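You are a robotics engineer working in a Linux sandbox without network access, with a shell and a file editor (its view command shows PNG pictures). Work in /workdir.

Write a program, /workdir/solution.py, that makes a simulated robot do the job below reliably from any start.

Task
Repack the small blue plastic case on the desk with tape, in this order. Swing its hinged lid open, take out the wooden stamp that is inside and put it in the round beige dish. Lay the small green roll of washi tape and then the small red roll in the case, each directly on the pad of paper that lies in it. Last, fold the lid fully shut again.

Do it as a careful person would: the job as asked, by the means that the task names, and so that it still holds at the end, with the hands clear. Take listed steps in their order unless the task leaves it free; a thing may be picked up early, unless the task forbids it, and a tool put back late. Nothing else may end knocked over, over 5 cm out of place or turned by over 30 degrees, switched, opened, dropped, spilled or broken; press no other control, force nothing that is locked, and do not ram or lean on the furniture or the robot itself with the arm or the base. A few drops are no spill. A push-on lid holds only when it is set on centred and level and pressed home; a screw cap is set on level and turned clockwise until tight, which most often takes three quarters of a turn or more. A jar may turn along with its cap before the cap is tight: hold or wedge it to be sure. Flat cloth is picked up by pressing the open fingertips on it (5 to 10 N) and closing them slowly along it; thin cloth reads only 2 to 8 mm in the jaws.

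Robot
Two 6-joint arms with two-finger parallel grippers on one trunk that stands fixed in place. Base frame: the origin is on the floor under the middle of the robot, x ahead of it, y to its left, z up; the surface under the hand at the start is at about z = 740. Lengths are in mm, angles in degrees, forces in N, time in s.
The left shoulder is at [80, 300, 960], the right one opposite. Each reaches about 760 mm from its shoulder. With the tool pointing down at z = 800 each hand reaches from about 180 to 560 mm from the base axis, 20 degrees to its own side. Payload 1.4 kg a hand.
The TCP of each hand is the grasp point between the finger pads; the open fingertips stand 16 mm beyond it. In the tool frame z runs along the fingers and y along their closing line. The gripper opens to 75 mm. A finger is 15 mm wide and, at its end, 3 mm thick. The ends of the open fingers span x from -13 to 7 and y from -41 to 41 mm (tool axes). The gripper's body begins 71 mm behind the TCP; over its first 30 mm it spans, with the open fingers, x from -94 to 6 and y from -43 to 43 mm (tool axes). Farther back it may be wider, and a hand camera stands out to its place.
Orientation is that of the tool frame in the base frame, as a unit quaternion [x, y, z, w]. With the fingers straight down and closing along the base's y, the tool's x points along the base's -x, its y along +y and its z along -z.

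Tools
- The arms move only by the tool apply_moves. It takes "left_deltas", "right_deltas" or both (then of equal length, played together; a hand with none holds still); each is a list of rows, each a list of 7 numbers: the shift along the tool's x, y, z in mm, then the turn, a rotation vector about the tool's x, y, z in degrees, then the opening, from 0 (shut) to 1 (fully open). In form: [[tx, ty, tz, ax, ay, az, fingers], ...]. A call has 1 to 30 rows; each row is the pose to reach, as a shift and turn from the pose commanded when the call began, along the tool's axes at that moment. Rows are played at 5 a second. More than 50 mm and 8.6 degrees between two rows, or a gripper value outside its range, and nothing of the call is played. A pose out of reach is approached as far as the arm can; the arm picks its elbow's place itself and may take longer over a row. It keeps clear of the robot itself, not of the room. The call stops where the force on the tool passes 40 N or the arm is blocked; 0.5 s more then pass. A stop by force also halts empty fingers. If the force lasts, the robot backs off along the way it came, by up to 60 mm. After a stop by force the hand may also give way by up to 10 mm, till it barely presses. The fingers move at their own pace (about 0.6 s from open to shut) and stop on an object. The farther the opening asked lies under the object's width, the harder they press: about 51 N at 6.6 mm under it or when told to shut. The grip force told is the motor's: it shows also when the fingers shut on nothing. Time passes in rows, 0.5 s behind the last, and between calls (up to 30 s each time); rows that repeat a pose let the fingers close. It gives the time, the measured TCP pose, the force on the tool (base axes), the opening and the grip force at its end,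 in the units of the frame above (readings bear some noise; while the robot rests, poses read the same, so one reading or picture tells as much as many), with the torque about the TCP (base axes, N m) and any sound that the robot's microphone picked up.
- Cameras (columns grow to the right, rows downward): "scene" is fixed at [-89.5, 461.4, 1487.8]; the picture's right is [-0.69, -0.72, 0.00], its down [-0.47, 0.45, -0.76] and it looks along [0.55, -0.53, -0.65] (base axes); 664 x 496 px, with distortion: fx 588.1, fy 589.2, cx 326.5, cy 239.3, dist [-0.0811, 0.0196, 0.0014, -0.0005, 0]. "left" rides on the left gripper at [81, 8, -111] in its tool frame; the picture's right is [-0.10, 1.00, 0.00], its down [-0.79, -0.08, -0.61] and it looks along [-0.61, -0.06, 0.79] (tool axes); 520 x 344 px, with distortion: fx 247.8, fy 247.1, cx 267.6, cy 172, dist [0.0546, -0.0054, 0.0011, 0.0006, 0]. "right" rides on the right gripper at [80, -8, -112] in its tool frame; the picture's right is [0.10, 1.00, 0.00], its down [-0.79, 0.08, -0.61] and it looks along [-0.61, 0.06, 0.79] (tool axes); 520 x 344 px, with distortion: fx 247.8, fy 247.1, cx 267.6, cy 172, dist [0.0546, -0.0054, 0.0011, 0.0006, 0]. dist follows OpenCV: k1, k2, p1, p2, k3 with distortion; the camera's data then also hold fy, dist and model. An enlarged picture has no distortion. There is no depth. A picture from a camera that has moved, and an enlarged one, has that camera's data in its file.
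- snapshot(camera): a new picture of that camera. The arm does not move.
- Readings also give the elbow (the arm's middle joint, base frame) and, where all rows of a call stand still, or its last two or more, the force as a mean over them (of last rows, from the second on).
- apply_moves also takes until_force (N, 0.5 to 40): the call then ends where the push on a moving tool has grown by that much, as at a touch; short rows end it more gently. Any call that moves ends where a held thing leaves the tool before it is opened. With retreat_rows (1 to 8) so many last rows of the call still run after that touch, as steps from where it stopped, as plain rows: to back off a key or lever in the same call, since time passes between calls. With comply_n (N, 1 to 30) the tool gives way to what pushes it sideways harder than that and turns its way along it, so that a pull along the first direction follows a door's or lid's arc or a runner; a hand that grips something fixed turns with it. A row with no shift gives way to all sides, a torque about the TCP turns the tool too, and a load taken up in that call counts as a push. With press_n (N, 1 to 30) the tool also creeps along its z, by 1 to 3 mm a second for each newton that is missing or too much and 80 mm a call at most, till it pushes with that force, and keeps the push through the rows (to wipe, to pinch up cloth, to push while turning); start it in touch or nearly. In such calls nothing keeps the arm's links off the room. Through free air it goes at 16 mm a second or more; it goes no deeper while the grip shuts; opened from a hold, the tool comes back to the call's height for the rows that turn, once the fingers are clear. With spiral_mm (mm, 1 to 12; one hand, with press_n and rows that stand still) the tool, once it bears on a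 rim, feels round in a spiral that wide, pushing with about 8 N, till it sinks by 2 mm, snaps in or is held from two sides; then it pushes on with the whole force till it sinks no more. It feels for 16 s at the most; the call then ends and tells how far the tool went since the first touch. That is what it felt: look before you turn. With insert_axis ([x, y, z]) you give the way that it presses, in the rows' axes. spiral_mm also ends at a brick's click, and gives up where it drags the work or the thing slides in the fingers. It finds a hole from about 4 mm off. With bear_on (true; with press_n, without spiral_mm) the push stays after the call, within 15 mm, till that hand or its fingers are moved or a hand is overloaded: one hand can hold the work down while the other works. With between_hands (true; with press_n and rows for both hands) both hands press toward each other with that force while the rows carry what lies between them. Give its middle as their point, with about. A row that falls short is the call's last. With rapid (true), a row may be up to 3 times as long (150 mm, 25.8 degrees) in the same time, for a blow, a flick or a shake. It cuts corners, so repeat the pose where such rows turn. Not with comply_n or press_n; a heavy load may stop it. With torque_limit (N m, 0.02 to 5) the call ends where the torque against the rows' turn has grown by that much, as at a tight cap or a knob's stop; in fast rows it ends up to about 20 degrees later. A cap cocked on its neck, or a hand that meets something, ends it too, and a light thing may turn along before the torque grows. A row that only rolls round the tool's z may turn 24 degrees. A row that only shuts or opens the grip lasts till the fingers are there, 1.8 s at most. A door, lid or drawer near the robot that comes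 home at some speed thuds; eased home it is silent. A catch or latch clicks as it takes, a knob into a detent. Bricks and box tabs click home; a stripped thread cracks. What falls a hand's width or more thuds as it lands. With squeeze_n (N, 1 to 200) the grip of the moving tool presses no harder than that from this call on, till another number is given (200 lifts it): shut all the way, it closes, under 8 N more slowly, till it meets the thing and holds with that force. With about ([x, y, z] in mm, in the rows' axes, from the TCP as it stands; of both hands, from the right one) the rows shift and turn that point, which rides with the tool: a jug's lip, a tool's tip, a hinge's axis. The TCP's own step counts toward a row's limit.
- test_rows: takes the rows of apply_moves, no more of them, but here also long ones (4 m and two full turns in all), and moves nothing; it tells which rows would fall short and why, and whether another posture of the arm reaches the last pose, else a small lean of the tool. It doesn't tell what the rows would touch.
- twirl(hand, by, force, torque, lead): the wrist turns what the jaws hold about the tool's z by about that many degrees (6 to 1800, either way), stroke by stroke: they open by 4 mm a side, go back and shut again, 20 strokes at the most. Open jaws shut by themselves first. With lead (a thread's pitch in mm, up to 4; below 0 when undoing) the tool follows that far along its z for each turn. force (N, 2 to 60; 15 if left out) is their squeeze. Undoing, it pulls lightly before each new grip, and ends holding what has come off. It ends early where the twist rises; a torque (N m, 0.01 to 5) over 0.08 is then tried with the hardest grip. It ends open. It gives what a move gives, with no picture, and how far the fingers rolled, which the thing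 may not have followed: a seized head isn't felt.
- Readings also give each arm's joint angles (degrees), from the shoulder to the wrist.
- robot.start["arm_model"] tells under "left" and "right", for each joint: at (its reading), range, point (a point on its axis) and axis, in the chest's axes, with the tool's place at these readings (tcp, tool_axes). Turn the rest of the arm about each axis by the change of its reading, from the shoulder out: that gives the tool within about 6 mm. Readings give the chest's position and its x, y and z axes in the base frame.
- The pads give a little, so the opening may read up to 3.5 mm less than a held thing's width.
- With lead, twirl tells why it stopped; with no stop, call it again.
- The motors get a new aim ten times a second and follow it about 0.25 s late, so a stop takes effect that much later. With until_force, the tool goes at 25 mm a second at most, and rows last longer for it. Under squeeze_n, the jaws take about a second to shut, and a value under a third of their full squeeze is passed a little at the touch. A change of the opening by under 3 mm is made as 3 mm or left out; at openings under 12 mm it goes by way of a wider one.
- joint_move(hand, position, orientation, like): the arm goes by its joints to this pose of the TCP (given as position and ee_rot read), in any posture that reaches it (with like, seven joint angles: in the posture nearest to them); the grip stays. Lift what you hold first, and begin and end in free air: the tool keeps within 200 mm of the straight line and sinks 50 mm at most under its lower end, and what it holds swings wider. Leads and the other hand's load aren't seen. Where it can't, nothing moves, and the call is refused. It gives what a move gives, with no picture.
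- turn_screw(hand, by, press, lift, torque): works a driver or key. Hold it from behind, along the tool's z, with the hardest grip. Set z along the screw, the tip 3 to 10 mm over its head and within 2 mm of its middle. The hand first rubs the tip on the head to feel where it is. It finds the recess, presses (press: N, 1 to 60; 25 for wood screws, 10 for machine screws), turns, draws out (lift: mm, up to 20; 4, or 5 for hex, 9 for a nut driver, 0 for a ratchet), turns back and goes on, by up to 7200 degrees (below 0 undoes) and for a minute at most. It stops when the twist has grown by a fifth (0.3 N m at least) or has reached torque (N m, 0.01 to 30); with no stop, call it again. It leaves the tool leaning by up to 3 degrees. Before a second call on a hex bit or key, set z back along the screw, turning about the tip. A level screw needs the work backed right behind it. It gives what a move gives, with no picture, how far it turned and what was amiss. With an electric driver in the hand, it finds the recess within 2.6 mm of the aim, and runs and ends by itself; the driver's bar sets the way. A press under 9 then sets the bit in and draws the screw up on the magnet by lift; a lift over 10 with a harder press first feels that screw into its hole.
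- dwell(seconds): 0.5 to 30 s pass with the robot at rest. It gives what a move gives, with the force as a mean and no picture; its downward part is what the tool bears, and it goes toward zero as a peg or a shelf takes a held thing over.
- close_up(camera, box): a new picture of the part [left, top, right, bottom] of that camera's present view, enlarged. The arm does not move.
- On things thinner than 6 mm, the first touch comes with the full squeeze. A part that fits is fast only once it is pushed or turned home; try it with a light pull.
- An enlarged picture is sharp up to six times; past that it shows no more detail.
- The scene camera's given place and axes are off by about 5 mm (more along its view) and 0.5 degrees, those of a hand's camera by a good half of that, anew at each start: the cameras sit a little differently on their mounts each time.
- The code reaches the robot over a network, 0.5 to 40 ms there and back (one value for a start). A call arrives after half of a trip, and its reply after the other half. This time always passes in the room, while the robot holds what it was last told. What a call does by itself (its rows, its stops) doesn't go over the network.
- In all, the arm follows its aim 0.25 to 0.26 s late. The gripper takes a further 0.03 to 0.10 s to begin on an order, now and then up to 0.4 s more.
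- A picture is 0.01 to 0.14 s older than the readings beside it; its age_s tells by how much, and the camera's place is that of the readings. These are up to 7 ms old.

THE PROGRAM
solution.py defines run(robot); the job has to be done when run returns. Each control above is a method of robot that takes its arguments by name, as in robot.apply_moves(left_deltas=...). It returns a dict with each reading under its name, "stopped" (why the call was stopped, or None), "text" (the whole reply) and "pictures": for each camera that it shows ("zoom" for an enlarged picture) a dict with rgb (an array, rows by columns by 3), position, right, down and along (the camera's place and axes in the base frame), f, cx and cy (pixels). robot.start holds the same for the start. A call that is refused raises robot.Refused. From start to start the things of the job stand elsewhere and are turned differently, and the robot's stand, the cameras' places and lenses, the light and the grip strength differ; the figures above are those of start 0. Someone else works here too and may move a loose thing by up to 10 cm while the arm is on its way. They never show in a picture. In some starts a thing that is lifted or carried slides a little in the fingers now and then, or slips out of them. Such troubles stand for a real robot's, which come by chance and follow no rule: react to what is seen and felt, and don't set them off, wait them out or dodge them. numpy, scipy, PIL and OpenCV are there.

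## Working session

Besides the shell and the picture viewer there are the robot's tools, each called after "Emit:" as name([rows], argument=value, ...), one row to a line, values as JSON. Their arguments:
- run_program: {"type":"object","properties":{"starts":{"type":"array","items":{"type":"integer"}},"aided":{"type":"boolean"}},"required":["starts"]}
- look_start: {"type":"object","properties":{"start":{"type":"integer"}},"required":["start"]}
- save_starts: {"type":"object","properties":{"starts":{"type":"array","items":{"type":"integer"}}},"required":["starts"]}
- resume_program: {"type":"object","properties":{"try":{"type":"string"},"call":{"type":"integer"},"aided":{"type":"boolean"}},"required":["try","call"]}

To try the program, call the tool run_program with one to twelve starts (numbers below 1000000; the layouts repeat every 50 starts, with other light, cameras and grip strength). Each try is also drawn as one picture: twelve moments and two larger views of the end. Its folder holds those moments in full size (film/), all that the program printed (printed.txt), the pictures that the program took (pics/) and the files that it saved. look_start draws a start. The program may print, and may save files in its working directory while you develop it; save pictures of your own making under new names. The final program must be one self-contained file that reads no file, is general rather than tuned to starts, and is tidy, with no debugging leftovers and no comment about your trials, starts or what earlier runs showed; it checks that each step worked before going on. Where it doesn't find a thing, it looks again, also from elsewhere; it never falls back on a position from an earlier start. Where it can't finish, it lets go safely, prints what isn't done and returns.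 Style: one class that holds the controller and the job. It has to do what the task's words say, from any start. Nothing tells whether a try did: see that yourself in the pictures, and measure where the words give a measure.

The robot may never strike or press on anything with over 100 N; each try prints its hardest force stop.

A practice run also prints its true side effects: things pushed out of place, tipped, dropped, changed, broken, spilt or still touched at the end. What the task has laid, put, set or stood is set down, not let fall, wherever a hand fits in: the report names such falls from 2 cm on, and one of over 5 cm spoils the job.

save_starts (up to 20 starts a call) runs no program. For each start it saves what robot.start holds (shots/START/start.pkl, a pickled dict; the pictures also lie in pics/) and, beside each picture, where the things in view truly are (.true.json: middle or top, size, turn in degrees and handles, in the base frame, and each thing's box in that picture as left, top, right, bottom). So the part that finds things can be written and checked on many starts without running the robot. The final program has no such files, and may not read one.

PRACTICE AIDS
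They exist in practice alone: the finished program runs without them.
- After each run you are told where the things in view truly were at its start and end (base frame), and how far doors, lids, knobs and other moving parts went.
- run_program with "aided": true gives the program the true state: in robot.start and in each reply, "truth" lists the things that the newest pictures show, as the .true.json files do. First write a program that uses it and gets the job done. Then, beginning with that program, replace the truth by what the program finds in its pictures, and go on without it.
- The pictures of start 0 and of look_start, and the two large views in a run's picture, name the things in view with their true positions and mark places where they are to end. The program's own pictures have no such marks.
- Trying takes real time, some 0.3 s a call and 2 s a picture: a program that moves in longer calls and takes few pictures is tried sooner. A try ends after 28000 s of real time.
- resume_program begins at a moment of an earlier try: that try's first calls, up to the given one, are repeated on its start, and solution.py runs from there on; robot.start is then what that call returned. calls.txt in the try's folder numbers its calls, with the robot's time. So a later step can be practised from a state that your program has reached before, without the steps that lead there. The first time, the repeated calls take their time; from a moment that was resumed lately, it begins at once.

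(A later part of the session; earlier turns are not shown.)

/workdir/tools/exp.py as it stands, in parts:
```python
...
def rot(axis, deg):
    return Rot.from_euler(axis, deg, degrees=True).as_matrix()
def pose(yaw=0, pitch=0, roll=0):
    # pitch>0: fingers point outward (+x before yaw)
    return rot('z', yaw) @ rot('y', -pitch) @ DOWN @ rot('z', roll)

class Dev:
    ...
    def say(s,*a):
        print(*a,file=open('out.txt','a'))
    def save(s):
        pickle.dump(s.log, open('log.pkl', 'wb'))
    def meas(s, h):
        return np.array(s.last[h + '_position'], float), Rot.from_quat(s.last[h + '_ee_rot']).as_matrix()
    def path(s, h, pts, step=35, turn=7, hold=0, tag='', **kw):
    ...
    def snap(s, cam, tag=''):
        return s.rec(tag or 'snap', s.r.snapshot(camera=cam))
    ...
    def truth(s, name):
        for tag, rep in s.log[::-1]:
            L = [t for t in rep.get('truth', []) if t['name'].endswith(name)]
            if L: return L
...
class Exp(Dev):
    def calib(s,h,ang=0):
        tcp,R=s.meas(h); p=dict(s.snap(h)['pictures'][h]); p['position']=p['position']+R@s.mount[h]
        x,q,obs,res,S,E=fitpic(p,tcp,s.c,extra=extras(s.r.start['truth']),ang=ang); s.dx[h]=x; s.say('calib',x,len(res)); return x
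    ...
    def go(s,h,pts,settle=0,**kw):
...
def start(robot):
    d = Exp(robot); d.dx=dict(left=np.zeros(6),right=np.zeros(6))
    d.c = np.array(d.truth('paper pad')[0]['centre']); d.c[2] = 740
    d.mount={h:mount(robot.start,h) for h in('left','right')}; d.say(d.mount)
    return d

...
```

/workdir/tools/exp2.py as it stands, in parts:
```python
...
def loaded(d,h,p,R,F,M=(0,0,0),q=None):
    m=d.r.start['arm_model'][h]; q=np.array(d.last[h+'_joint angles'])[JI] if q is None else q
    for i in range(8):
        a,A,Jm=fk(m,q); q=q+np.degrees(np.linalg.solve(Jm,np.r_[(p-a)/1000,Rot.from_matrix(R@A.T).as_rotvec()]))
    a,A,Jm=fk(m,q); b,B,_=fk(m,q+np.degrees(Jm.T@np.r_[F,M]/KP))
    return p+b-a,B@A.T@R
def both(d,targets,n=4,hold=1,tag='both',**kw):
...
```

```bash
cd /workdir; for s in 3 19; do echo == $s; cut -c1-170 runs/019_start$s/out.txt | grep -v settle | sed 's/(np.float64//g'; done
```

```text
== 3
{'left': array([ 5. ,  0.2, -4. ]), 'right': array([ 2.8, -2.1, -2.8])}
 r 2.6 cmd [345. -30. 870.] err [-3.5 -1.8  0.2] F [-4.0, -3.3, -1.8] w 75.0 0.0 lid -0.0 [532.0, 20.0, 797.0] [0.0, 1.0, 0.0]
      at [-118.5  -51.8  130.2] want [-115  -50  130]
calib [-1.7 -2.3  0.7 -0.4 -0.9  0.9] 206
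 r 4.6 cmd [347. -88. 829.] err [-0.4  2.2 -1.8] F [2.1, 2.8, 0.5] w 75.0 0.0 lid -0.0 [532.0, 20.0, 797.0] [0.0, 1.0, 0.0]
      at [-115.4 -107.8   88.2] want [-115 -110   90]
calib [-2.1 -0.6 -0.8 -0.8 -1.2  0.3] 190
 r 6.6 cmd [394. -98. 808.] err [-0.9  0.5  1.6] F [-1.1, 0.1, 2.2] w 75.0 0.0 lid -0.0 [532.0, 20.0, 797.0] [0.0, 1.0, 0.0]
      at [ -69.4 -118.5   68.6] want [ -68.5 -119.    67. ]
 l 9.7 cmd [350.  20. 845.] err [ 0.6 -1.1  4.8] F [0.5, 0.3, 1.9] w 60.1 0.1 lid -0.0 [532.0, 20.0, 797.0] [0.0, 1.0, 0.0]
      at [-109.4   -1.1  109.8] want [-110    0  105]
calib [-4.1 -6.1  4.4 -1.  -2.3  1.9] 192
 l 11.4 cmd [364.  26. 826.] err [-0.6 -0.6  2.8] F [-6.1, 5.5, 0.1] w 60.1 0.0 lid -0.0 [532.0, 20.0, 797.0] [0.0, 1.0, 0.0]
      at [-100.6   -0.6   92.8] want [-100    0   90]
calib [-3.2 -5.4  2.6 -0.2 -2.4  1.4] 193
 l 12.6 cmd [374.  26. 806.] err [-2.4  2.3  2.1] F [-3.3, 1.2, 1.1] w 60.1 0.0 lid -0.0 [532.0, 20.0, 797.0] [0.0, 1.0, 0.0]
      at [-87.   -1.4  69.4] want [-89.3   0.5  68.4]
 l 15.9 cmd [384.  26. 806.] err [-4.4 -0.6  2.1] F [-4.4, 2.6, 0.0] w 60.1 0.0 lid 0.0 [532.0, 20.0, 797.0] [0.0, 1.0, 0.0]
      at [-79.4   0.5  70.5] want [-79.3   0.5  68.4]
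 l 19.5 cmd [390.  26. 802.] err [-3.5 -0.5  6.3] F [-5.1, 3.9, 1.6] w 38.9 52.6 lid -0.0 [539.0, 18.0, 797.0] [0.02, 1.0, 0.0]
 r 20.8 cmd [407. -66. 795.] err [-2.  -1.5 -0.6] F [-3.6, -1.8, 3.0] w 75.0 0.0 lid -0.0 [539.0, 18.0, 797.0] [0.02, 1.0, 0.0]
      at [-54.5 -86.4  54. ] want [-55.5 -87.   54. ]
 r 23.9 cmd [417. -66. 795.] err [-0.3  0.9  2.3] F [-2.6, 0.0, 0.8] w 75.0 0.1 lid -0.0 [539.0, 18.0, 797.0] [0.02, 1.0, 0.0]
      at [-47.2 -87.1  52.1] want [-45.5 -87.   54. ]
P3 L0 26.0 None lid -0.0 [539.0, 18.0, 797.0] [0.02, 1.0, 0.0]
     l [-79.8  -0.8  70.9] F [2.4, -1.8, 0.8] M [0.08, -0.05, 0.16] w 38.9 cmd-meas [-19.   5.  -4.] [ 1.3  4.2 -1.5]
     r [-39.4 -89.1  55.8] F [-1.7, -0.7, -0.8] M [0.02, 0.07, 0.06] w 75.0 cmd-meas [13. -0. 10.] [ 0.3 -2.9 -1.1]
    lid -0.0 [539.0, 18.0, 797.0] [0.02, 1.0, 0.0]
P6 L2 27.1 None lid 0.0 [539.0, 18.0, 797.0] [0.01, 1.0, 0.0]
     l [-81.3  -0.3  71. ] F [5.7, -0.9, -0.5] M [-0.11, -0.12, 0.26] w 39.1 cmd-meas [-37.   6.  -1.] [ 1.6  7.8 -3.2]
     r [-38.4 -89.7  56.3] F [-5.9, -0.1, -0.3] M [0.05, -0.01, 0.12] w 75.0 cmd-meas [30. -4. 21.] [ 0.2 -6.7 -3.2]
    lid 0.0 [539.0, 18.0, 797.0] [0.01, 1.0, 0.0]
P7 L4 28.2 None lid 0.1 [539.0, 18.0, 797.0] [0.01, 1.0, 0.0]
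     l [-81.6  -0.5  71.2] F [6.2, -0.8, -3.0] M [-0.08, -0.09, 0.32] w 39.1 cmd-meas [-40.   3.   4.] [ 0.9  8.5 -3.7]
     r [-38.4 -90.   56. ] F [-4.8, -0.1, 2.2] M [0.08, 0.09, 0.15] w 75.0 cmd-meas [ 30. -11.  15.] [-1.3 -6.3 -4.4]
    lid 0.1 [539.0, 18.0, 797.0] [0.01, 1.0, 0.0]
P8.5 L6 29.4 None lid 0.1 [539.0, 18.0, 797.0] [0.01, 1.0, 0.0]
     l [-82.2  -0.8  71.8] F [8.7, 0.1, -4.1] M [0.06, -0.14, 0.42] w 39.1 cmd-meas [-47.   0.   8.] [ 0.1  9.9 -4.4]
     r [-38.1 -90.1  55.7] F [-7.3, -0.1, 4.0] M [0.17, 0.26, 0.24] w 75.0 cmd-meas [ 32. -18.  11.] [-2.6 -6.4 -5.8]
    lid 0.1 [539.0, 18.0, 797.0] [0.01, 1.0, 0.0]
P10 L7 30.5 None lid 0.1 [539.0, 18.0, 797.0] [0.01, 1.0, 0.0]
     l [-82.9  -0.8  72.1] F [10.2, -2.0, -5.2] M [0.18, -0.09, 0.47] w 39.1 cmd-meas [-55.   0.  11.] [-0.1 11.7 -5.1]
     r [-37.8 -90.5  55.7] F [-9.7, -0.3, 4.4] M [0.26, 0.1, 0.27] w 75.0 cmd-meas [ 38. -22.  13.] [-3.3 -7.6 -6.9]
    lid 0.1 [539.0, 18.0, 797.0] [0.01, 1.0, 0.0]
P11 L8 31.6 None lid 0.2 [538.0, 18.0, 797.0] [0.01, 1.0, 0.0]
     l [-83.4  -1.2  72.3] F [12.1, -2.2, -6.5] M [0.13, -0.18, 0.52] w 39.1 cmd-meas [-60.  -0.  13.] [-0.4 12.6 -5.5]
     r [-37.7 -90.8  55.2] F [-10.2, -1.9, 4.5] M [0.3, 0.18, 0.37] w 75.0 cmd-meas [ 41. -26.  13.] [-3.8 -8.  -7.8]
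    lid 0.2 [538.0, 18.0, 797.0] [0.01, 1.0, 0.0]
P12 L9 32.8 None lid 0.3 [538.0, 19.0, 797.0] [0.0, 1.0, 0.0]
     l [-84.5  -1.7  73.1] F [12.3, -1.8, -6.6] M [0.24, -0.14, 0.6] w 39.1 cmd-meas [-64.  -1.  15.] [-0.7 13.5 -5.7]
     r [-37.6 -91.6  54.8] F [-11.9, -0.1, 5.1] M [0.27, 0.18, 0.32] w 75.0 cmd-meas [ 44. -29.  13.] [-4.4 -8.6 -8.6]
    lid 0.3 [538.0, 19.0, 797.0] [0.0, 1.0, 0.0]
P13 L10 33.9 None lid 4.1 [535.0, 20.0, 804.0] [-0.01, 1.0, 0.0]
     l [-87.1  -2.9  81.9] F [10.9, 0.4, -2.1] M [0.22, -0.32, 0.6] w 39.1 cmd-meas [-67.  -1.   9.] [-0.2 14.  -6.1]
     r [-38.5 -93.2  53.1] F [-10.6, 0.1, 5.4] M [0.31, 0.27, 0.42] w 75.0 cmd-meas [ 47. -32.  14.] [-4.7 -9.4 -9.2]
    lid 4.1 [535.0, 20.0, 804.0] [-0.01, 1.0, 0.0]
relax 35.6 None lid 5.1 [533.0, 21.0, 798.0] [-0.02, 1.0, 0.01]
     l [-82.3  -1.6  85.3] F [-0.3, -0.5, -2.3] M [-0.21, 0.07, -0.01] w 39.1 cmd-meas [6. 2. 5.] [ 0.8 -1.3  0.1]
     r [-52.  -88.5  49.2] F [2.5, 1.2, -1.0] M [-0.03, 0.0, -0.01] w 75.0 cmd-meas [-0.  1.  3.] [ 0.4 -0.3  0.1]
    lid 5.1 [533.0, 21.0, 798.0] [-0.02, 1.0, 0.01]
 r 36.8 cmd [ 395. -126.  803.] err [ 2.   1.7 -0.2] F [2.0, 1.0, -2.2] w 75.0 0.0 lid 5.1 [533.0, 21.0, 798.0] [-0.02, 1.0, 0.01]
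 l 37.9 cmd [392.  26. 845.] err [ -8.5  -1.8 -10.2] F [-1.4, 0.8, -3.2] w 39.1 53.0 lid 9.2 [534.0, 20.0, 799.0] [-0.01, 1.0, 0.02]
      at [-71.9  -0.1 110.2] want [-71.2   0.5 107.2]
    lid 14.3 [539.0, 20.0, 799.0] [0.0, 1.0, 0.02]
 l 39.9 cmd [410.  26. 880.] err [-7.2 -2.3 -3.3] F [-4.2, 2.8, -1.9] w 39.1 53.2 lid 26.5 [540.0, 17.0, 799.0] [0.02, 1.0, 0.03]
      at [-54.1  -1.  145.4] want [-53.3   0.5 142.5]
    lid 29.4 [542.0, 17.0, 799.0] [0.03, 1.0, 0.03]
 l 43.4 cmd [417.  28. 883.] err [-9.3 -5.  -0.2] F [-0.3, 0.4, -1.2] w 60.1 0.1 lid 2.6 [541.0, 17.0, 797.0] [0.02, 1.0, 0.0]
    lid 2.6 [541.0, 17.0, 797.0] [0.02, 1.0, 0.0]
    lid 2.6 [541.0, 17.0, 797.0] [0.02, 1.0, 0.0]
== 19
{'left': array([ 0.4, -1.4, -1.8]), 'right': array([-2.1, -1.9,  2.2])}
 r 2.6 cmd [395. -30. 870.] err [-2.1 -2.7  2.9] F [-4.1, -3.4, -0.3] w 75.0 0.1 lid -0.0 [582.0, 20.0, 797.0] [0.0, 1.0, 0.0]
      at [-117.1  -52.7  132.9] want [-115  -50  130]
calib [-8.3 -0.2 -0.7  4.3  0.6 -0.9] 239
 r 4.6 cmd [403. -90. 831.] err [-2.5 -1.3 -2.5] F [2.8, 1.4, -1.6] w 75.0 0.0 lid -0.0 [582.0, 20.0, 797.0] [0.0, 1.0, 0.0]
      at [-117.5 -111.3   87.5] want [-115 -110   90]
calib [-6.8 -2.6  3.3  3.8  0.1  0.4] 185
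 r 6.7 cmd [448. -96. 804.] err [-2.2 -0.6  2.2] F [-1.5, -1.0, 1.7] w 75.0 0.1 lid -0.0 [582.0, 20.0, 797.0] [0.0, 1.0, 0.0]
      at [ -70.7 -119.5   69.2] want [ -68.5 -119.    67. ]
 l 9.8 cmd [400.  20. 845.] err [0.9 0.4 5.1] F [0.8, 0.6, 0.7] w 60.0 0.0 lid -0.0 [582.0, 20.0, 797.0] [0.0, 1.0, 0.0]
      at [-109.1    0.4  110.1] want [-110    0  105]
calib [-6.3 -6.9  5.6 -1.6 -3.1  1.5] 201
 l 11.5 cmd [416.  27. 824.] err [0.2 0.5 1.8] F [-5.0, 3.1, 0.4] w 60.0 0.0 lid -0.0 [582.0, 20.0, 797.0] [0.0, 1.0, 0.0]
      at [-99.8   0.5  91.8] want [-100    0   90]
calib [-4.8 -7.2  2.4 -0.9 -3.4  1. ] 175
 l 12.7 cmd [426.  28. 806.] err [0.2 0.1 2.5] F [-3.5, 1.3, 0.4] w 60.0 0.2 lid -0.0 [582.0, 20.0, 797.0] [0.0, 1.0, 0.0]
      at [-88.3  -0.2  67.6] want [-89.3   0.5  68.4]
 l 16.3 cmd [436.  28. 806.] err [-4.   0.   0.5] F [-6.4, 3.0, 1.0] w 60.0 0.0 lid 0.0 [583.0, 20.0, 797.0] [0.0, 1.0, 0.0]
      at [-79.5   1.   69.8] want [-79.3   0.5  68.4]
 l 20.3 cmd [440.  27. 804.] err [-4.6  1.4  3.5] F [-1.9, -0.7, 1.0] w 39.0 50.3 lid -0.0 [586.0, 19.0, 797.0] [0.01, 1.0, 0.0]
 r 21.7 cmd [461. -64. 791.] err [-3.4 -0.8  2. ] F [-3.3, -1.5, 2.6] w 75.0 0.2 lid -0.0 [586.0, 19.0, 797.0] [0.01, 1.0, 0.0]
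      at [-56.  -86.9  54.1] want [-55.5 -87.   54. ]
 r 24.0 cmd [471. -64. 791.] err [-1.8  1.3  3.1] F [-3.4, -0.8, 1.9] w 75.0 0.0 lid -0.0 [586.0, 19.0, 797.0] [0.01, 1.0, 0.0]
      at [-46.  -87.6  53. ] want [-45.5 -87.   54. ]
P3 L0 26.1 None lid 0.0 [585.0, 19.0, 797.0] [0.02, 1.0, 0.0]
     l [-83.1  -0.3  70.3] F [1.6, 0.2, -0.5] M [-0.05, -0.08, 0.15] w 39.0 cmd-meas [-19.   4.  -4.] [ 1.   4.1 -1.3]
     r [-38.6 -88.9  57. ] F [-2.2, 0.9, -1.0] M [0.05, -0.08, 0.0] w 75.0 cmd-meas [13. -2. 11.] [ 0.2 -3.  -1. ]
    lid 0.0 [585.0, 19.0, 797.0] [0.02, 1.0, 0.0]
P6 L2 27.2 None lid 0.0 [585.0, 19.0, 797.0] [0.02, 1.0, 0.0]
     l [-84.8   0.2  70.6] F [2.0, 1.5, -1.7] M [0.0, -0.14, 0.3] w 39.0 cmd-meas [-36.   5.   0.] [ 1.2  7.8 -2.9]
     r [-37.5 -90.1  57. ] F [-3.3, 1.4, -0.8] M [-0.01, 0.05, 0.12] w 75.0 cmd-meas [30. -6. 24.] [ 0.3 -6.9 -2.7]
    lid 0.0 [585.0, 19.0, 797.0] [0.02, 1.0, 0.0]
P7 L4 28.4 None lid 0.0 [585.0, 19.0, 797.0] [0.02, 1.0, 0.0]
     l [-85.1   0.   70.8] F [3.6, 1.6, -3.6] M [0.09, -0.14, 0.33] w 39.0 cmd-meas [-40.   2.   6.] [ 0.5  8.5 -3.5]
     r [-37.7 -90.4  56.6] F [-6.1, 0.1, 1.5] M [0.04, 0.04, 0.08] w 75.0 cmd-meas [ 30. -12.  17.] [-1.1 -6.5 -3.8]
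    lid 0.0 [585.0, 19.0, 797.0] [0.02, 1.0, 0.0]
P8.5 L6 29.5 None lid 0.1 [585.0, 19.0, 797.0] [0.02, 1.0, 0.0]
     l [-85.7  -0.1  70.7] F [6.8, -0.8, -4.6] M [0.27, -0.06, 0.42] w 39.0 cmd-meas [-47.  -1.  12.] [-0.3  9.9 -4.3]
     r [-37.6 -90.9  56.1] F [-8.5, 0.2, 3.4] M [0.11, 0.03, 0.17] w 75.0 cmd-meas [ 33. -19.  13.] [-2.5 -6.8 -5.1]
    lid 0.1 [585.0, 19.0, 797.0] [0.02, 1.0, 0.0]
P10 L7 30.7 None lid 0.1 [585.0, 19.0, 797.0] [0.01, 1.0, 0.0]
     l [-86.3   0.   71. ] F [12.1, -3.2, -5.2] M [0.34, -0.03, 0.49] w 39.2 cmd-meas [-56.  -2.  15.] [-0.4 11.6 -4.8]
     r [-37.4 -91.2  56. ] F [-10.1, 0.1, 4.9] M [0.13, 0.14, 0.18] w 75.0 cmd-meas [ 38. -23.  15.] [-3.1 -8.  -6.3]
    lid 0.1 [585.0, 19.0, 797.0] [0.01, 1.0, 0.0]
P11 L8 31.8 None lid 0.1 [584.0, 20.0, 797.0] [0.01, 1.0, 0.0]
     l [-87.   -0.1  71.2] F [10.7, -1.3, -6.8] M [0.26, -0.13, 0.49] w 39.0 cmd-meas [-61.  -3.  18.] [-0.6 12.7 -5.3]
     r [-37.4 -91.6  55.8] F [-9.1, 0.8, 5.4] M [0.16, 0.3, 0.26] w 75.0 cmd-meas [ 41. -27.  15.] [-3.8 -8.5 -7. ]
    lid 0.1 [584.0, 20.0, 797.0] [0.01, 1.0, 0.0]
P12 L9 33.0 None lid 0.1 [584.0, 21.0, 797.0] [0.0, 1.0, 0.0]
     l [-88.1   0.   71.5] F [13.6, -2.8, -6.6] M [0.27, -0.2, 0.56] w 39.0 cmd-meas [-65.  -4.  21.] [-0.8 13.7 -5.5]
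     r [-37.3 -91.9  55.6] F [-10.9, -1.5, 6.8] M [0.25, 0.36, 0.36] w 75.0 cmd-meas [ 44. -31.  14.] [-4.5 -9.  -7.9]
    lid 0.1 [584.0, 21.0, 797.0] [0.0, 1.0, 0.0]
P13 L10 34.1 None lid 0.1 [583.0, 22.0, 798.0] [-0.01, 1.0, 0.01]
     l [-89.   -0.6  72.5] F [9.9, 0.1, -8.2] M [0.44, -0.2, 0.62] w 39.0 cmd-meas [-70.  -5.  23.] [-0.9 14.5 -5.9]
     r [-36.8 -92.3  55.6] F [-11.4, 0.1, 8.4] M [0.2, 0.37, 0.35] w 75.0 cmd-meas [ 46. -35.  14.] [-5.3 -9.5 -8.6]
    lid 0.1 [583.0, 22.0, 798.0] [-0.01, 1.0, 0.01]
P14 L11 35.3 None lid 0.1 [583.0, 23.0, 798.0] [-0.02, 1.0, 0.02]
     l [-89.8  -1.   73.5] F [11.9, -0.1, -9.1] M [0.31, -0.25, 0.63] w 39.0 cmd-meas [-74.  -5.  25.] [-1.3 15.4 -6.2]
     r [-36.6 -92.8  55.5] F [-10.4, -0.1, 7.0] M [0.33, 0.42, 0.45] w 75.0 cmd-meas [ 48. -38.  13.] [-5.9 -9.9 -9.4]
    lid 0.1 [583.0, 23.0, 798.0] [-0.02, 1.0, 0.02]
P15 L12 36.5 None lid 0.1 [580.0, 30.0, 800.0] [-0.08, 1.0, 0.04]
     l [-93.6  -2.3  76.4] F [12.8, -0.5, -7.8] M [0.27, -0.28, 0.68] w 39.2 cmd-meas [-76.  -5.  26.] [-1.2 15.5 -6.4]
     r [-36.1 -94.1  55.6] F [-11.6, -1.4, 7.8] M [0.35, 0.47, 0.49] w 75.0 cmd-meas [ 50. -41.  12.] [ -6.6 -10.2 -10.1]
    lid 0.1 [580.0, 30.0, 800.0] [-0.08, 1.0, 0.04]
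P16 L13 38.1 stopped in row 3 (left hand): the held thing left the tool; the commanded pose is now the measured one lid -0.0 [583.0, 55.0, 797.0] [-0.41, 0.91, 0.0] stopp
     l [-174.7   -8.6   99. ] F [1.0, 0.6, 0.5] M [0.01, 0.03, 0.03] w 0.0 cmd-meas [-1.  0.  7.] [-1.3  0.3  0. ]
     r [  12.  -140.6   67.6] F [-0.5, 0.8, 0.7] M [0.0, 0.04, -0.02] w 75.0 cmd-meas [ 4.  1. -0.] [-0.7 -1.3 -0.1]
    lid -0.0 [583.0, 55.0, 797.0] [-0.41, 0.91, 0.0]
```

```bash
cd /workdir; python3 - <<'EOF'
import json,glob
for s in range(30):
    T=json.load(open(glob.glob(f'shots/{s}/pics/*scene.true.json')[0]))
    T=T if isinstance(T,list) else T.get('things',T)
    for t in T:
        if t['name'].endswith('lid'):
            print(s,t['pivot'][0]-72,t['pivot'][1],end=' | ')
            if s==3: keep=t
print();print(keep)
EOF
cat tools/exp.py tools/exp2.py > solution.py; cat >> solution.py <<'EOF'
def run(robot):
    d = start(robot)
    h='right'; Rr=rot('y',-12)@pose(67,51)
    d.go(h,[([-115,-50,130],pose(15,25))],hold=2); d.calib(h)
    d.go(h,[([-115,-110,90],pose(45,40))],hold=2); d.calib(h)
    def tcp(A): return np.array(A)-Rr@[-5,37.5,16]
    d.go(h,[(tcp([-95,-90,55]),Rr,1.)],hold=2)
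    h='left'; R=rot('x',-1)@pose(0,13)
    d.go(h,[([-110,40,150],pose(-20,20)),([-110,0,105],pose(0,30),0.8)],hold=2); d.calib(h)
    d.go(h,[([-100,0,90],R,0.8)],hold=2); d.calib(h)
    T=np.array([-73,0,50])-R@[-5.3,0,16]
    d.go(h,[(T+[-10,0,0],R,0.8)],hold=2,settle=2)
    d.go(h,[(T,R,0.8)],hold=2,settle=2,step=4)
    d.path(h,[(d.cmd[h][0],None,0.)],hold=4); d.snap(h)
    d.c=np.array(d.truth('case lid')[0]['pivot'])-[72,0,57]
    yh=-58
    d.go('right',[(tcp([-82,yh,42]),Rr,1.)],hold=2,settle=2)
    d.go('right',[(tcp([-72,yh,42]),Rr,1.)],hold=2,settle=1,step=6)
    L0,R0=d.meas('left'),d.meas('right')
    tipr=R0[1]@[-5,37.5,16]/1000; tipl=(np.array([-74,0,57.5])-T)/1000
    for P,L in ((4,1),(6,3),(7,4),(7.5,5),(8.5,6),(10,7),(11,8),(12,9),(13,10),(14,11),(14.5,12),(15,13)):
        D=max(L-1.5,0)
        Fr=np.array([P,0,-D]); Fl=np.array([-P,0,L])
        Ml=np.array([yh*max(L-2.5,0),0,yh*P*.9])/1000
        r=both(d,dict(left=(*loaded(d,'left',*L0,Fl,Ml+np.cross(tipl,Fl)),0),right=(*loaded(d,'right',*R0,Fr,np.cross(tipr,Fr)),1)),n=2,hold=1,tag=f'P{P} L{L}')
        d.snap('left'); d.say('ANG',L,d.truth('case lid')[0]['now'],r['left_force'][2],r['right_force'][2])
        if d.truth('case lid')[0]['now']>1.5 or r['stopped']: break
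    d.save()
EOF
```

```text
0 410.0 20.0 | 1 460.0 20.0 | 2 410.0 20.0 | 3 460.0 20.0 | 4 510.0 -30.0 | 5 460.0 70.0 | 6 510.0 -30.0 | 7 460.0 -30.0 | 8 460.0 -30.0 | 9 460.0 70.0 | 10 460.0 20.0 | 11 460.0 20.0 | 12 460.0 70.0 | 13 460.0 20.0 | 14 460.0 20.0 | 15 410.0 20.0 | 16 460.0 -30.0 | 17 460.0 -30.0 | 18 460.0 70.0 | 19 510.0 20.0 | 20 510.0 20.0 | 21 460.0 -30.0 | 22 460.0 20.0 | 23 410.0 20.0 | 24 510.0 20.0 | 25 460.0 20.0 | 26 460.0 -30.0 | 27 510.0 70.0 | 28 460.0 70.0 | 29 460.0 20.0 | 
{'name': 'autumn leaves project case lid', 'centre': [459.0, 20.0, 798.0], 'handles': [[384.0, 20.0, 798.0]], 'moves': 'turns', 'axis': [0.0, 1.0, 0.0], 'pivot': [532.0, 20.0, 797.0], 'now': -0.0, 'shut_open': [0.0, 170.0], 'box': [203, 267, 347, 391]}
```

Emit:
run_program(starts=[53,69,1,5,7,10,12,20], aided=true)

```text
start 53: the program ran to its end; ended at 37 s after 43 calls; force stops 0; side effects: project case is still touched; project case lid is still touched; picture: runs/020_start53/film.png
truly, at the start (base frame, mm): autumn leaves project case lid middle [459.0, 20.0, 798.0], turned to -0.0 degrees (shut 0.0, open 170.0); rubber stamp middle [460.0, 20.0, 771.0], turned -180.0 degrees; sorting dish middle [399.0, 187.0, 758.0], turned 163.0 degrees; washi tape middle [410.0, -233.0, 747.0], turned -90.0 degrees; paper pad middle [460.0, 20.0, 750.0], turned -90.0 degrees; washi tape middle [489.0, -167.0, 747.0], turned 136.0 degrees; class card middle [400.0, -380.0, 741.0], turned -180.0 degrees; sequin packet middle [536.0, 435.0, 875.0], turned 179.0 degrees; sequin packet middle [532.0, 437.0, 846.0], turned 180.0 degrees; sequin packet middle [536.0, 436.0, 817.0], turned 178.0 degrees; basket middle [535.0, 440.0, 802.0], turned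 -90.0 degrees; sequin packet middle [531.0, 443.0, 788.0], turned -179.0 degrees; sequin packet middle [532.0, 439.0, 759.0], turned -178.0 degrees; stapler arm middle [635.0, 289.0, 781.0], turned to -0.0 degrees (shut 0.0, open 9.0); stapler middle [635.0, 290.0, 756.0], turned -100.0 degrees; coloured pencil middle [648.0, 164.0, 910.0], turned -176.0 degrees
truly, at the end (base frame, mm): autumn leaves project case lid middle [460.0, 21.0, 810.0], turned to 5.2 degrees (shut 0.0, open 170.0); rubber stamp middle [462.0, 21.0, 776.0], turned -179.0 degrees; sorting dish middle [399.0, 187.0, 758.0], turned 163.0 degrees; washi tape middle [410.0, -233.0, 747.0], turned -90.0 degrees; paper pad middle [464.0, 21.0, 755.0], turned -89.0 degrees; washi tape middle [489.0, -167.0, 747.0], turned 136.0 degrees; project case middle [463.0, 21.0, 773.0], turned -89.0 degrees; gel pen middle [655.0, -159.0, 979.0], turned -31.0 degrees; coloured pencil middle [646.0, 148.0, 910.0], turned -117.0 degrees; clips carton middle [660.0, 150.0, 785.0], turned -90.0 degrees; gem box middle [665.0, -15.0, 982.0], turned -90.0 degrees; class card middle [400.0, -380.0, 741.0], turned -180.0 degrees; coloured pencil middle [658.0, 140.0, 910.0], turned -56.0 degrees; pen cup middle [660.0, 155.0, 890.0], turned 180.0 degrees; coloured pencil middle [648.0, 164.0, 910.0], turned -176.0 degrees; coloured pencil middle [672.0, 146.0, 910.0], turned 4.0 degrees
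truly, parts that move: autumn leaves project case lid turns from 0 (shut) to 170 (open) degrees: -0 at the start, -0 to 5.2 on the way, 5.2 at the end; stapler arm turns from 0 (shut) to 9 (open) degrees: -0 at the start, -0 to -0 on the way, -0 at the end

start 69: the program ran to its end; ended at 37 s after 42 calls; force stops 0; side effects: none; picture: runs/020_start69/film.png
truly, at the start (base frame, mm): autumn leaves project case lid middle [509.0, 20.0, 798.0], turned to -0.0 degrees (shut 0.0, open 170.0); rubber stamp middle [510.0, 20.0, 771.0], turned -180.0 degrees; sorting dish middle [478.0, 200.0, 758.0], turned 101.0 degrees; washi tape middle [470.0, -187.0, 747.0], turned -57.0 degrees; paper pad middle [510.0, 20.0, 750.0], turned -90.0 degrees; washi tape middle [618.0, -183.0, 747.0], turned -28.0 degrees; class card middle [450.0, -380.0, 741.0], turned -180.0 degrees; sequin packet middle [586.0, 435.0, 875.0], turned 179.0 degrees; sequin packet middle [582.0, 437.0, 846.0], turned 180.0 degrees; sequin packet middle [586.0, 436.0, 817.0], turned 178.0 degrees; sequin packet middle [581.0, 443.0, 788.0], turned -179.0 degrees; basket middle [585.0, 440.0, 802.0], turned -90.0 degrees; sequin packet middle [582.0, 439.0, 759.0], turned -178.0 degrees; stapler arm middle [685.0, 289.0, 781.0], turned to -0.0 degrees (shut 0.0, open 9.0); stapler middle [685.0, 290.0, 756.0], turned -100.0 degrees; project case middle [510.0, 20.0, 768.0], turned -90.0 degrees
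truly, at the end (base frame, mm): autumn leaves project case lid middle [531.0, 15.0, 798.0], turned to -0.0 degrees (shut 0.0, open 170.0); rubber stamp middle [525.0, 20.0, 771.0], turned -160.0 degrees; sorting dish middle [478.0, 200.0, 758.0], turned 101.0 degrees; washi tape middle [470.0, -187.0, 747.0], turned -57.0 degrees; paper pad middle [525.0, 20.0, 750.0], turned -70.0 degrees; washi tape middle [618.0, -183.0, 747.0], turned -28.0 degrees; project case middle [532.0, 16.0, 768.0], turned -66.0 degrees; gel pen middle [705.0, -159.0, 979.0], turned -31.0 degrees; class card middle [450.0, -380.0, 741.0], turned -180.0 degrees; gel pen middle [721.0, -155.0, 1006.0], turned -180.0 degrees; gel pen middle [748.0, -127.0, 963.0], turned 75.0 degrees; gem box middle [715.0, -15.0, 982.0], turned -90.0 degrees; gel pen middle [717.0, -190.0, 1006.0], turned -177.0 degrees; basket middle [750.0, -155.0, 997.0], turned -90.0 degrees; desk riser middle [790.0, -165.0, 840.0], turned -90.0 degrees; coloured pencil middle [768.0, -140.0, 1001.0], turned 140.0 degrees
truly, parts that move: autumn leaves project case lid turns from 0 (shut) to 170 (open) degrees: -0 at the start, -0 to 0.1 on the way, -0 at the end; stapler arm turns from 0 (shut) to 9 (open) degrees: -0 at the start, -0 to -0 on the way, -0 at the end

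start 1: the program ran to its end; ended at 39 s after 46 calls; force stops 0; side effects: project case is still touched; project case lid is still touched; picture: runs/020_start1/film.png
truly, at the start (base frame, mm): autumn leaves project case lid middle [459.0, 20.0, 798.0], turned to -0.0 degrees (shut 0.0, open 170.0); rubber stamp middle [460.0, 20.0, 771.0], turned -180.0 degrees; sorting dish middle [430.0, 244.0, 758.0], turned -64.0 degrees; washi tape middle [390.0, -263.0, 747.0], turned -9.0 degrees; paper pad middle [460.0, 20.0, 750.0], turned -90.0 degrees; washi tape middle [535.0, -223.0, 747.0], turned 105.0 degrees; class card middle [400.0, -380.0, 741.0], turned -180.0 degrees; sequin packet middle [536.0, 435.0, 875.0], turned 179.0 degrees; sequin packet middle [532.0, 437.0, 846.0], turned 180.0 degrees; sequin packet middle [536.0, 436.0, 817.0], turned 178.0 degrees; basket middle [535.0, 440.0, 802.0], turned -90.0 degrees; sequin packet middle [531.0, 443.0, 788.0], turned -179.0 degrees; sequin packet middle [532.0, 439.0, 759.0], turned -178.0 degrees; stapler arm middle [635.0, 289.0, 781.0], turned to -0.0 degrees (shut 0.0, open 9.0); stapler middle [635.0, 290.0, 756.0], turned -100.0 degrees; coloured pencil middle [648.0, 164.0, 910.0], turned -176.0 degrees
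truly, at the end (base frame, mm): autumn leaves project case lid middle [465.0, 20.0, 799.0], turned to 0.1 degrees (shut 0.0, open 170.0); rubber stamp middle [465.0, 20.0, 772.0], turned -178.0 degrees; sorting dish middle [430.0, 244.0, 758.0], turned -64.0 degrees; paper pad middle [465.0, 20.0, 751.0], turned -88.0 degrees; washi tape middle [535.0, -223.0, 747.0], turned 105.0 degrees; project case middle [466.0, 20.0, 769.0], turned -88.0 degrees; gel pen middle [655.0, -159.0, 979.0], turned -31.0 degrees; clips carton middle [660.0, 150.0, 785.0], turned -90.0 degrees; gem box middle [665.0, -15.0, 982.0], turned -90.0 degrees; coloured pencil middle [646.0, 148.0, 910.0], turned -117.0 degrees; class card middle [400.0, -380.0, 741.0], turned -180.0 degrees; pen cup middle [660.0, 155.0, 890.0], turned 180.0 degrees; coloured pencil middle [658.0, 140.0, 910.0], turned -56.0 degrees; coloured pencil middle [648.0, 164.0, 910.0], turned -176.0 degrees; gel pen middle [698.0, -127.0, 963.0], turned 75.0 degrees; gel pen middle [671.0, -155.0, 1006.0], turned -180.0 degrees
truly, parts that move: autumn leaves project case lid turns from 0 (shut) to 170 (open) degrees: -0 at the start, -0 to 0.1 on the way, 0.1 at the end; stapler arm turns from 0 (shut) to 9 (open) degrees: -0 at the start, -0 to -0 on the way, -0 at the end

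start 5: the program ran to its end; ended at 38 s after 45 calls; force stops 0; side effects: project case is still touched; project case lid is still touched; picture: runs/020_start5/film.png
truly, at the start (base frame, mm): autumn leaves project case lid middle [459.0, 70.0, 798.0], turned to -0.0 degrees (shut 0.0, open 170.0); rubber stamp middle [460.0, 70.0, 771.0], turned -180.0 degrees; sorting dish middle [371.0, 240.0, 758.0], turned -163.0 degrees; washi tape middle [425.0, -75.0, 747.0], turned -23.0 degrees; paper pad middle [460.0, 70.0, 750.0], turned -90.0 degrees; washi tape middle [360.0, -185.0, 747.0], turned 107.0 degrees; class card middle [400.0, -330.0, 741.0], turned -180.0 degrees; sequin packet middle [536.0, 485.0, 875.0], turned 179.0 degrees; sequin packet middle [532.0, 487.0, 846.0], turned 180.0 degrees; sequin packet middle [536.0, 486.0, 817.0], turned 178.0 degrees; basket middle [535.0, 490.0, 802.0], turned -90.0 degrees; sequin packet middle [531.0, 493.0, 788.0], turned -179.0 degrees; stapler arm middle [635.0, 339.0, 781.0], turned to -0.0 degrees (shut 0.0, open 9.0); sequin packet middle [532.0, 489.0, 759.0], turned -178.0 degrees; coloured pencil middle [648.0, 214.0, 910.0], turned -176.0 degrees; project case middle [460.0, 70.0, 768.0], turned -90.0 degrees
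truly, at the end (base frame, mm): autumn leaves project case lid middle [462.0, 70.0, 799.0], turned to 0.1 degrees (shut 0.0, open 170.0); rubber stamp middle [463.0, 70.0, 771.0], turned -179.0 degrees; sorting dish middle [371.0, 240.0, 758.0], turned -163.0 degrees; washi tape middle [425.0, -75.0, 747.0], turned -23.0 degrees; paper pad middle [463.0, 70.0, 750.0], turned -89.0 degrees; washi tape middle [360.0, -185.0, 747.0], turned 107.0 degrees; project case middle [463.0, 70.0, 768.0], turned -89.0 degrees; clips carton middle [660.0, 200.0, 785.0], turned -90.0 degrees; gel pen middle [655.0, -109.0, 979.0], turned -31.0 degrees; gem box middle [665.0, 35.0, 982.0], turned -90.0 degrees; coloured pencil middle [646.0, 198.0, 910.0], turned -117.0 degrees; class card middle [400.0, -330.0, 741.0], turned -180.0 degrees; pen cup middle [660.0, 205.0, 890.0], turned 180.0 degrees; coloured pencil middle [658.0, 190.0, 910.0], turned -56.0 degrees; coloured pencil middle [648.0, 214.0, 910.0], turned -176.0 degrees; gel pen middle [698.0, -77.0, 963.0], turned 75.0 degrees
truly, parts that move: autumn leaves project case lid turns from 0 (shut) to 170 (open) degrees: -0 at the start, -0 to 0.1 on the way, 0.1 at the end; stapler arm turns from 0 (shut) to 9 (open) degrees: -0 at the start, -0 to -0 on the way, -0 at the end

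start 7: the program ran to its end; ended at 40 s after 46 calls; force stops 0; side effects: project case is still touched; project case lid is still touched; picture: runs/020_start7/film.png
truly, at the start (base frame, mm): autumn leaves project case lid middle [459.0, -30.0, 798.0], turned to -0.0 degrees (shut 0.0, open 170.0); rubber stamp middle [460.0, -30.0, 771.0], turned -180.0 degrees; sorting dish middle [366.0, 309.0, 758.0], turned -75.0 degrees; washi tape middle [420.0, -322.0, 747.0], turned -137.0 degrees; paper pad middle [460.0, -30.0, 750.0], turned -90.0 degrees; washi tape middle [562.0, -321.0, 747.0], turned 113.0 degrees; sequin packet middle [536.0, 385.0, 875.0], turned 179.0 degrees; sequin packet middle [532.0, 387.0, 846.0], turned 180.0 degrees; sequin packet middle [536.0, 386.0, 817.0], turned 178.0 degrees; sequin packet middle [531.0, 393.0, 788.0], turned -179.0 degrees; basket middle [535.0, 390.0, 802.0], turned -90.0 degrees; class card middle [400.0, -430.0, 741.0], turned -180.0 degrees; sequin packet middle [532.0, 389.0, 759.0], turned -178.0 degrees; stapler arm middle [635.0, 239.0, 781.0], turned to -0.0 degrees (shut 0.0, open 9.0); stapler middle [635.0, 240.0, 756.0], turned -100.0 degrees; gel pen middle [655.0, -209.0, 979.0], turned -31.0 degrees
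truly, at the end (base frame, mm): autumn leaves project case lid middle [461.0, -30.0, 801.0], turned to 0.5 degrees (shut 0.0, open 170.0); rubber stamp middle [462.0, -29.0, 773.0], turned -175.0 degrees; sorting dish middle [366.0, 309.0, 758.0], turned -75.0 degrees; washi tape middle [420.0, -322.0, 747.0], turned -137.0 degrees; paper pad middle [462.0, -28.0, 752.0], turned -85.0 degrees; washi tape middle [562.0, -321.0, 747.0], turned 113.0 degrees; project case middle [462.0, -29.0, 770.0], turned -85.0 degrees; gel pen middle [655.0, -209.0, 979.0], turned -31.0 degrees; class card middle [400.0, -430.0, 741.0], turned -180.0 degrees; gem box middle [665.0, -65.0, 982.0], turned -90.0 degrees; clips carton middle [660.0, 100.0, 785.0], turned -90.0 degrees; coloured pencil middle [646.0, 98.0, 910.0], turned -117.0 degrees; coloured pencil middle [658.0, 90.0, 910.0], turned -56.0 degrees; pen cup middle [660.0, 105.0, 890.0], turned 180.0 degrees; coloured pencil middle [648.0, 114.0, 910.0], turned -176.0 degrees; gel pen middle [698.0, -177.0, 963.0], turned 75.0 degrees
truly, parts that move: autumn leaves project case lid turns from 0 (shut) to 170 (open) degrees: -0 at the start, -0 to 0.5 on the way, 0.5 at the end; stapler arm turns from 0 (shut) to 9 (open) degrees: -0 at the start, -0 to -0 on the way, -0 at the end

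start 10: the program ran to its end; ended at 35 s after 40 calls; force stops 0; side effects: project case is still touched; project case lid is still touched; picture: runs/020_start10/film.png
truly, at the start (base frame, mm): autumn leaves project case lid middle [459.0, 20.0, 798.0], turned to -0.0 degrees (shut 0.0, open 170.0); rubber stamp middle [460.0, 20.0, 771.0], turned -180.0 degrees; sorting dish middle [425.0, 198.0, 758.0], turned -2.0 degrees; washi tape middle [474.0, -142.0, 747.0], turned 107.0 degrees; paper pad middle [460.0, 20.0, 750.0], turned -90.0 degrees; washi tape middle [509.0, -316.0, 747.0], turned 71.0 degrees; class card middle [400.0, -380.0, 741.0], turned -180.0 degrees; sequin packet middle [536.0, 435.0, 875.0], turned 179.0 degrees; sequin packet middle [532.0, 437.0, 846.0], turned 180.0 degrees; sequin packet middle [536.0, 436.0, 817.0], turned 178.0 degrees; basket middle [535.0, 440.0, 802.0], turned -90.0 degrees; sequin packet middle [531.0, 443.0, 788.0], turned -179.0 degrees; sequin packet middle [532.0, 439.0, 759.0], turned -178.0 degrees; stapler arm middle [635.0, 289.0, 781.0], turned to -0.0 degrees (shut 0.0, open 9.0); stapler middle [635.0, 290.0, 756.0], turned -100.0 degrees; coloured pencil middle [648.0, 164.0, 910.0], turned -176.0 degrees
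truly, at the end (base frame, mm): autumn leaves project case lid middle [464.0, 17.0, 816.0], turned to 7.2 degrees (shut 0.0, open 170.0); rubber stamp middle [468.0, 18.0, 780.0], turned -179.0 degrees; sorting dish middle [425.0, 198.0, 758.0], turned -2.0 degrees; washi tape middle [474.0, -142.0, 747.0], turned 107.0 degrees; paper pad middle [471.0, 18.0, 759.0], turned -89.0 degrees; washi tape middle [509.0, -316.0, 747.0], turned 71.0 degrees; project case middle [469.0, 18.0, 777.0], turned -89.0 degrees; gel pen middle [655.0, -159.0, 979.0], turned -31.0 degrees; coloured pencil middle [646.0, 148.0, 910.0], turned -117.0 degrees; class card middle [400.0, -380.0, 741.0], turned -180.0 degrees; gem box middle [665.0, -15.0, 982.0], turned -90.0 degrees; clips carton middle [660.0, 150.0, 785.0], turned -90.0 degrees; coloured pencil middle [658.0, 140.0, 910.0], turned -56.0 degrees; pen cup middle [660.0, 155.0, 890.0], turned 180.0 degrees; coloured pencil middle [648.0, 164.0, 910.0], turned -176.0 degrees; gel pen middle [698.0, -127.0, 963.0], turned 75.0 degrees
truly, parts that move: autumn leaves project case lid turns from 0 (shut) to 170 (open) degrees: -0 at the start, -0 to 7.2 on the way, 7.2 at the end; stapler arm turns from 0 (shut) to 9 (open) degrees: -0 at the start, -0 to -0 on the way, -0 at the end

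start 12: the program ran to its end; ended at 36 s after 41 calls; force stops 0; side effects: project case is still touched; project case lid is still touched; picture: runs/020_start12/film.png
truly, at the start (base frame, mm): autumn leaves project case lid middle [459.0, 70.0, 798.0], turned to -0.0 degrees (shut 0.0, open 170.0); rubber stamp middle [460.0, 70.0, 771.0], turned -180.0 degrees; sorting dish middle [510.0, 279.0, 758.0], turned 161.0 degrees; washi tape middle [440.0, -172.0, 747.0], turned -99.0 degrees; paper pad middle [460.0, 70.0, 750.0], turned -90.0 degrees; washi tape middle [522.0, -296.0, 747.0], turned -87.0 degrees; class card middle [400.0, -330.0, 741.0], turned -180.0 degrees; sequin packet middle [536.0, 485.0, 875.0], turned 179.0 degrees; sequin packet middle [532.0, 487.0, 846.0], turned 180.0 degrees; sequin packet middle [536.0, 486.0, 817.0], turned 178.0 degrees; basket middle [535.0, 490.0, 802.0], turned -90.0 degrees; sequin packet middle [531.0, 493.0, 788.0], turned -179.0 degrees; stapler arm middle [635.0, 339.0, 781.0], turned to -0.0 degrees (shut 0.0, open 9.0); coloured pencil middle [648.0, 214.0, 910.0], turned -176.0 degrees; sequin packet middle [532.0, 489.0, 759.0], turned -178.0 degrees; coloured pencil middle [646.0, 198.0, 910.0], turned -117.0 degrees
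truly, at the end (base frame, mm): autumn leaves project case lid middle [460.0, 68.0, 810.0], turned to 4.8 degrees (shut 0.0, open 170.0); rubber stamp middle [463.0, 68.0, 777.0], turned -179.0 degrees; sorting dish middle [510.0, 279.0, 758.0], turned 161.0 degrees; washi tape middle [440.0, -172.0, 747.0], turned -99.0 degrees; paper pad middle [465.0, 68.0, 756.0], turned -89.0 degrees; washi tape middle [522.0, -296.0, 747.0], turned -87.0 degrees; project case middle [463.0, 68.0, 774.0], turned -89.0 degrees; coloured pencil middle [646.0, 198.0, 910.0], turned -117.0 degrees; clips carton middle [660.0, 200.0, 785.0], turned -90.0 degrees; gel pen middle [655.0, -109.0, 979.0], turned -31.0 degrees; class card middle [400.0, -330.0, 741.0], turned -180.0 degrees; gem box middle [665.0, 35.0, 982.0], turned -90.0 degrees; coloured pencil middle [658.0, 190.0, 910.0], turned -56.0 degrees; pen cup middle [660.0, 205.0, 890.0], turned 180.0 degrees; coloured pencil middle [648.0, 214.0, 910.0], turned -176.0 degrees; coloured pencil middle [672.0, 196.0, 910.0], turned 4.0 degrees
truly, parts that move: autumn leaves project case lid turns from 0 (shut) to 170 (open) degrees: -0 at the start, -0 to 4.8 on the way, 4.8 at the end; stapler arm turns from 0 (shut) to 9 (open) degrees: -0 at the start, -0 to -0 on the way, -0 at the end

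start 20: the program ran to its end; ended at 37 s after 44 calls; force stops 0; side effects: project case is still touched; project case lid is still touched; picture: runs/020_start20/film.png
truly, at the start (base frame, mm): autumn leaves project case lid middle [509.0, 20.0, 798.0], turned to -0.0 degrees (shut 0.0, open 170.0); rubber stamp middle [510.0, 20.0, 771.0], turned -180.0 degrees; sorting dish middle [427.0, 200.0, 758.0], turned -31.0 degrees; washi tape middle [449.0, -121.0, 747.0], turned -13.0 degrees; paper pad middle [510.0, 20.0, 750.0], turned -90.0 degrees; washi tape middle [621.0, -308.0, 747.0], turned -163.0 degrees; class card middle [450.0, -380.0, 741.0], turned -180.0 degrees; sequin packet middle [586.0, 435.0, 875.0], turned 179.0 degrees; sequin packet middle [582.0, 437.0, 846.0], turned 180.0 degrees; sequin packet middle [586.0, 436.0, 817.0], turned 178.0 degrees; sequin packet middle [581.0, 443.0, 788.0], turned -179.0 degrees; basket middle [585.0, 440.0, 802.0], turned -90.0 degrees; sequin packet middle [582.0, 439.0, 759.0], turned -178.0 degrees; stapler arm middle [685.0, 289.0, 781.0], turned to -0.0 degrees (shut 0.0, open 9.0); stapler middle [685.0, 290.0, 756.0], turned -100.0 degrees; project case middle [510.0, 20.0, 768.0], turned -90.0 degrees
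truly, at the end (base frame, mm): autumn leaves project case lid middle [511.0, 21.0, 799.0], turned to 0.1 degrees (shut 0.0, open 170.0); rubber stamp middle [512.0, 21.0, 772.0], turned -177.0 degrees; sorting dish middle [427.0, 200.0, 758.0], turned -31.0 degrees; washi tape middle [449.0, -121.0, 747.0], turned -13.0 degrees; paper pad middle [512.0, 22.0, 751.0], turned -87.0 degrees; washi tape middle [621.0, -308.0, 747.0], turned -163.0 degrees; project case middle [512.0, 21.0, 769.0], turned -87.0 degrees; gel pen middle [705.0, -159.0, 979.0], turned -31.0 degrees; clips carton middle [710.0, 150.0, 785.0], turned -90.0 degrees; class card middle [450.0, -380.0, 741.0], turned -180.0 degrees; coloured pencil middle [696.0, 148.0, 910.0], turned -117.0 degrees; gem box middle [715.0, -15.0, 982.0], turned -90.0 degrees; coloured pencil middle [708.0, 140.0, 910.0], turned -56.0 degrees; pen cup middle [710.0, 155.0, 890.0], turned 180.0 degrees; coloured pencil middle [698.0, 164.0, 910.0], turned -176.0 degrees; gel pen middle [748.0, -127.0, 963.0], turned 75.0 degrees
truly, parts that move: autumn leaves project case lid turns from 0 (shut) to 170 (open) degrees: -0 at the start, -0 to 0.1 on the way, 0.1 at the end; stapler arm turns from 0 (shut) to 9 (open) degrees: -0 at the start, -0 to -0 on the way, -0 at the end
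```

```bash
cd /workdir; for d in runs/020_*; do echo $d $(grep -m1 -o 'w 3[0-9.]* [0-9.]*' $d/out.txt) $(grep -c 'stopped in' $d/out.txt); grep ^ANG $d/out.txt | awk '{printf "%s:%s(%.0f,%.0f) ",$2,$3,-$4,$5}'; echo; done
```

```text
runs/020_start1 w 39.2 51.7 0
1:-0.0(0,1) 3:0.0(2,-1) 4:0.0(2,1) 5:0.0(3,5) 6:0.1(4,4) 7:0.1(6,6) 8:0.1(7,5) 9:0.1(8,6) 10:0.1(8,9) 11:0.1(9,8) 12:0.1(10,9) 13:0.1(8,10) 
runs/020_start10 w 39.0 56.5 0
1:0.0(0,0) 3:0.0(2,0) 4:0.0(3,2) 5:0.1(4,3) 6:0.1(5,3) 7:0.2(6,6) 8:0.2(7,6) 9:0.2(7,6) 10:0.7(7,7) 11:7.2(1,6) 
runs/020_start12 w 39.1 56.1 0
1:0.0(1,-0) 3:0.0(2,2) 4:0.0(4,2) 5:0.1(4,4) 6:0.1(4,5) 7:0.1(5,5) 8:0.1(6,6) 9:0.2(7,6) 10:0.2(8,7) 11:4.8(5,8) 
runs/020_start20 w 39.1 55.2 0
1:0.0(1,-2) 3:0.0(2,-1) 4:0.0(4,2) 5:0.0(3,4) 6:0.1(6,5) 7:0.1(7,5) 8:0.1(6,6) 9:0.1(8,7) 10:0.1(8,7) 11:0.1(10,9) 12:0.1(10,9) 13:0.1(11,10) 
runs/020_start5 w 39.0 58.5 0
1:0.0(-0,-0) 3:0.0(3,1) 4:0.0(3,2) 5:0.1(4,4) 6:0.1(4,4) 7:0.1(5,5) 8:0.1(7,6) 9:0.1(8,7) 10:0.1(10,9) 11:0.1(8,9) 12:0.1(11,11) 13:0.1(11,9) 
runs/020_start53 w 39.2 53.6 0
1:-0.0(1,-0) 3:0.0(2,0) 4:0.0(3,3) 5:0.0(4,2) 6:0.1(5,5) 7:0.1(6,6) 8:0.1(7,6) 9:0.1(9,6) 10:0.3(8,7) 11:0.4(8,8) 12:5.2(4,10) 
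runs/020_start69 w 39.1 50.3 1
1:-0.0(0,-5) 3:0.1(3,0) 4:0.1(3,2) 5:0.1(4,3) 6:0.1(5,2) 7:0.1(6,3) 8:0.1(6,7) 9:0.1(8,6) 10:0.1(7,7) 11:0.1(8,9) 12:-0.0(-0,0) 
runs/020_start7 w 39.0 57.7 0
1:0.0(0,-1) 3:0.1(3,1) 4:0.1(2,2) 5:0.1(4,4) 6:0.1(4,4) 7:0.1(6,5) 8:0.1(7,6) 9:0.1(7,7) 10:0.2(9,7) 11:0.1(9,9) 12:0.2(9,9) 13:0.5(10,8) 
```

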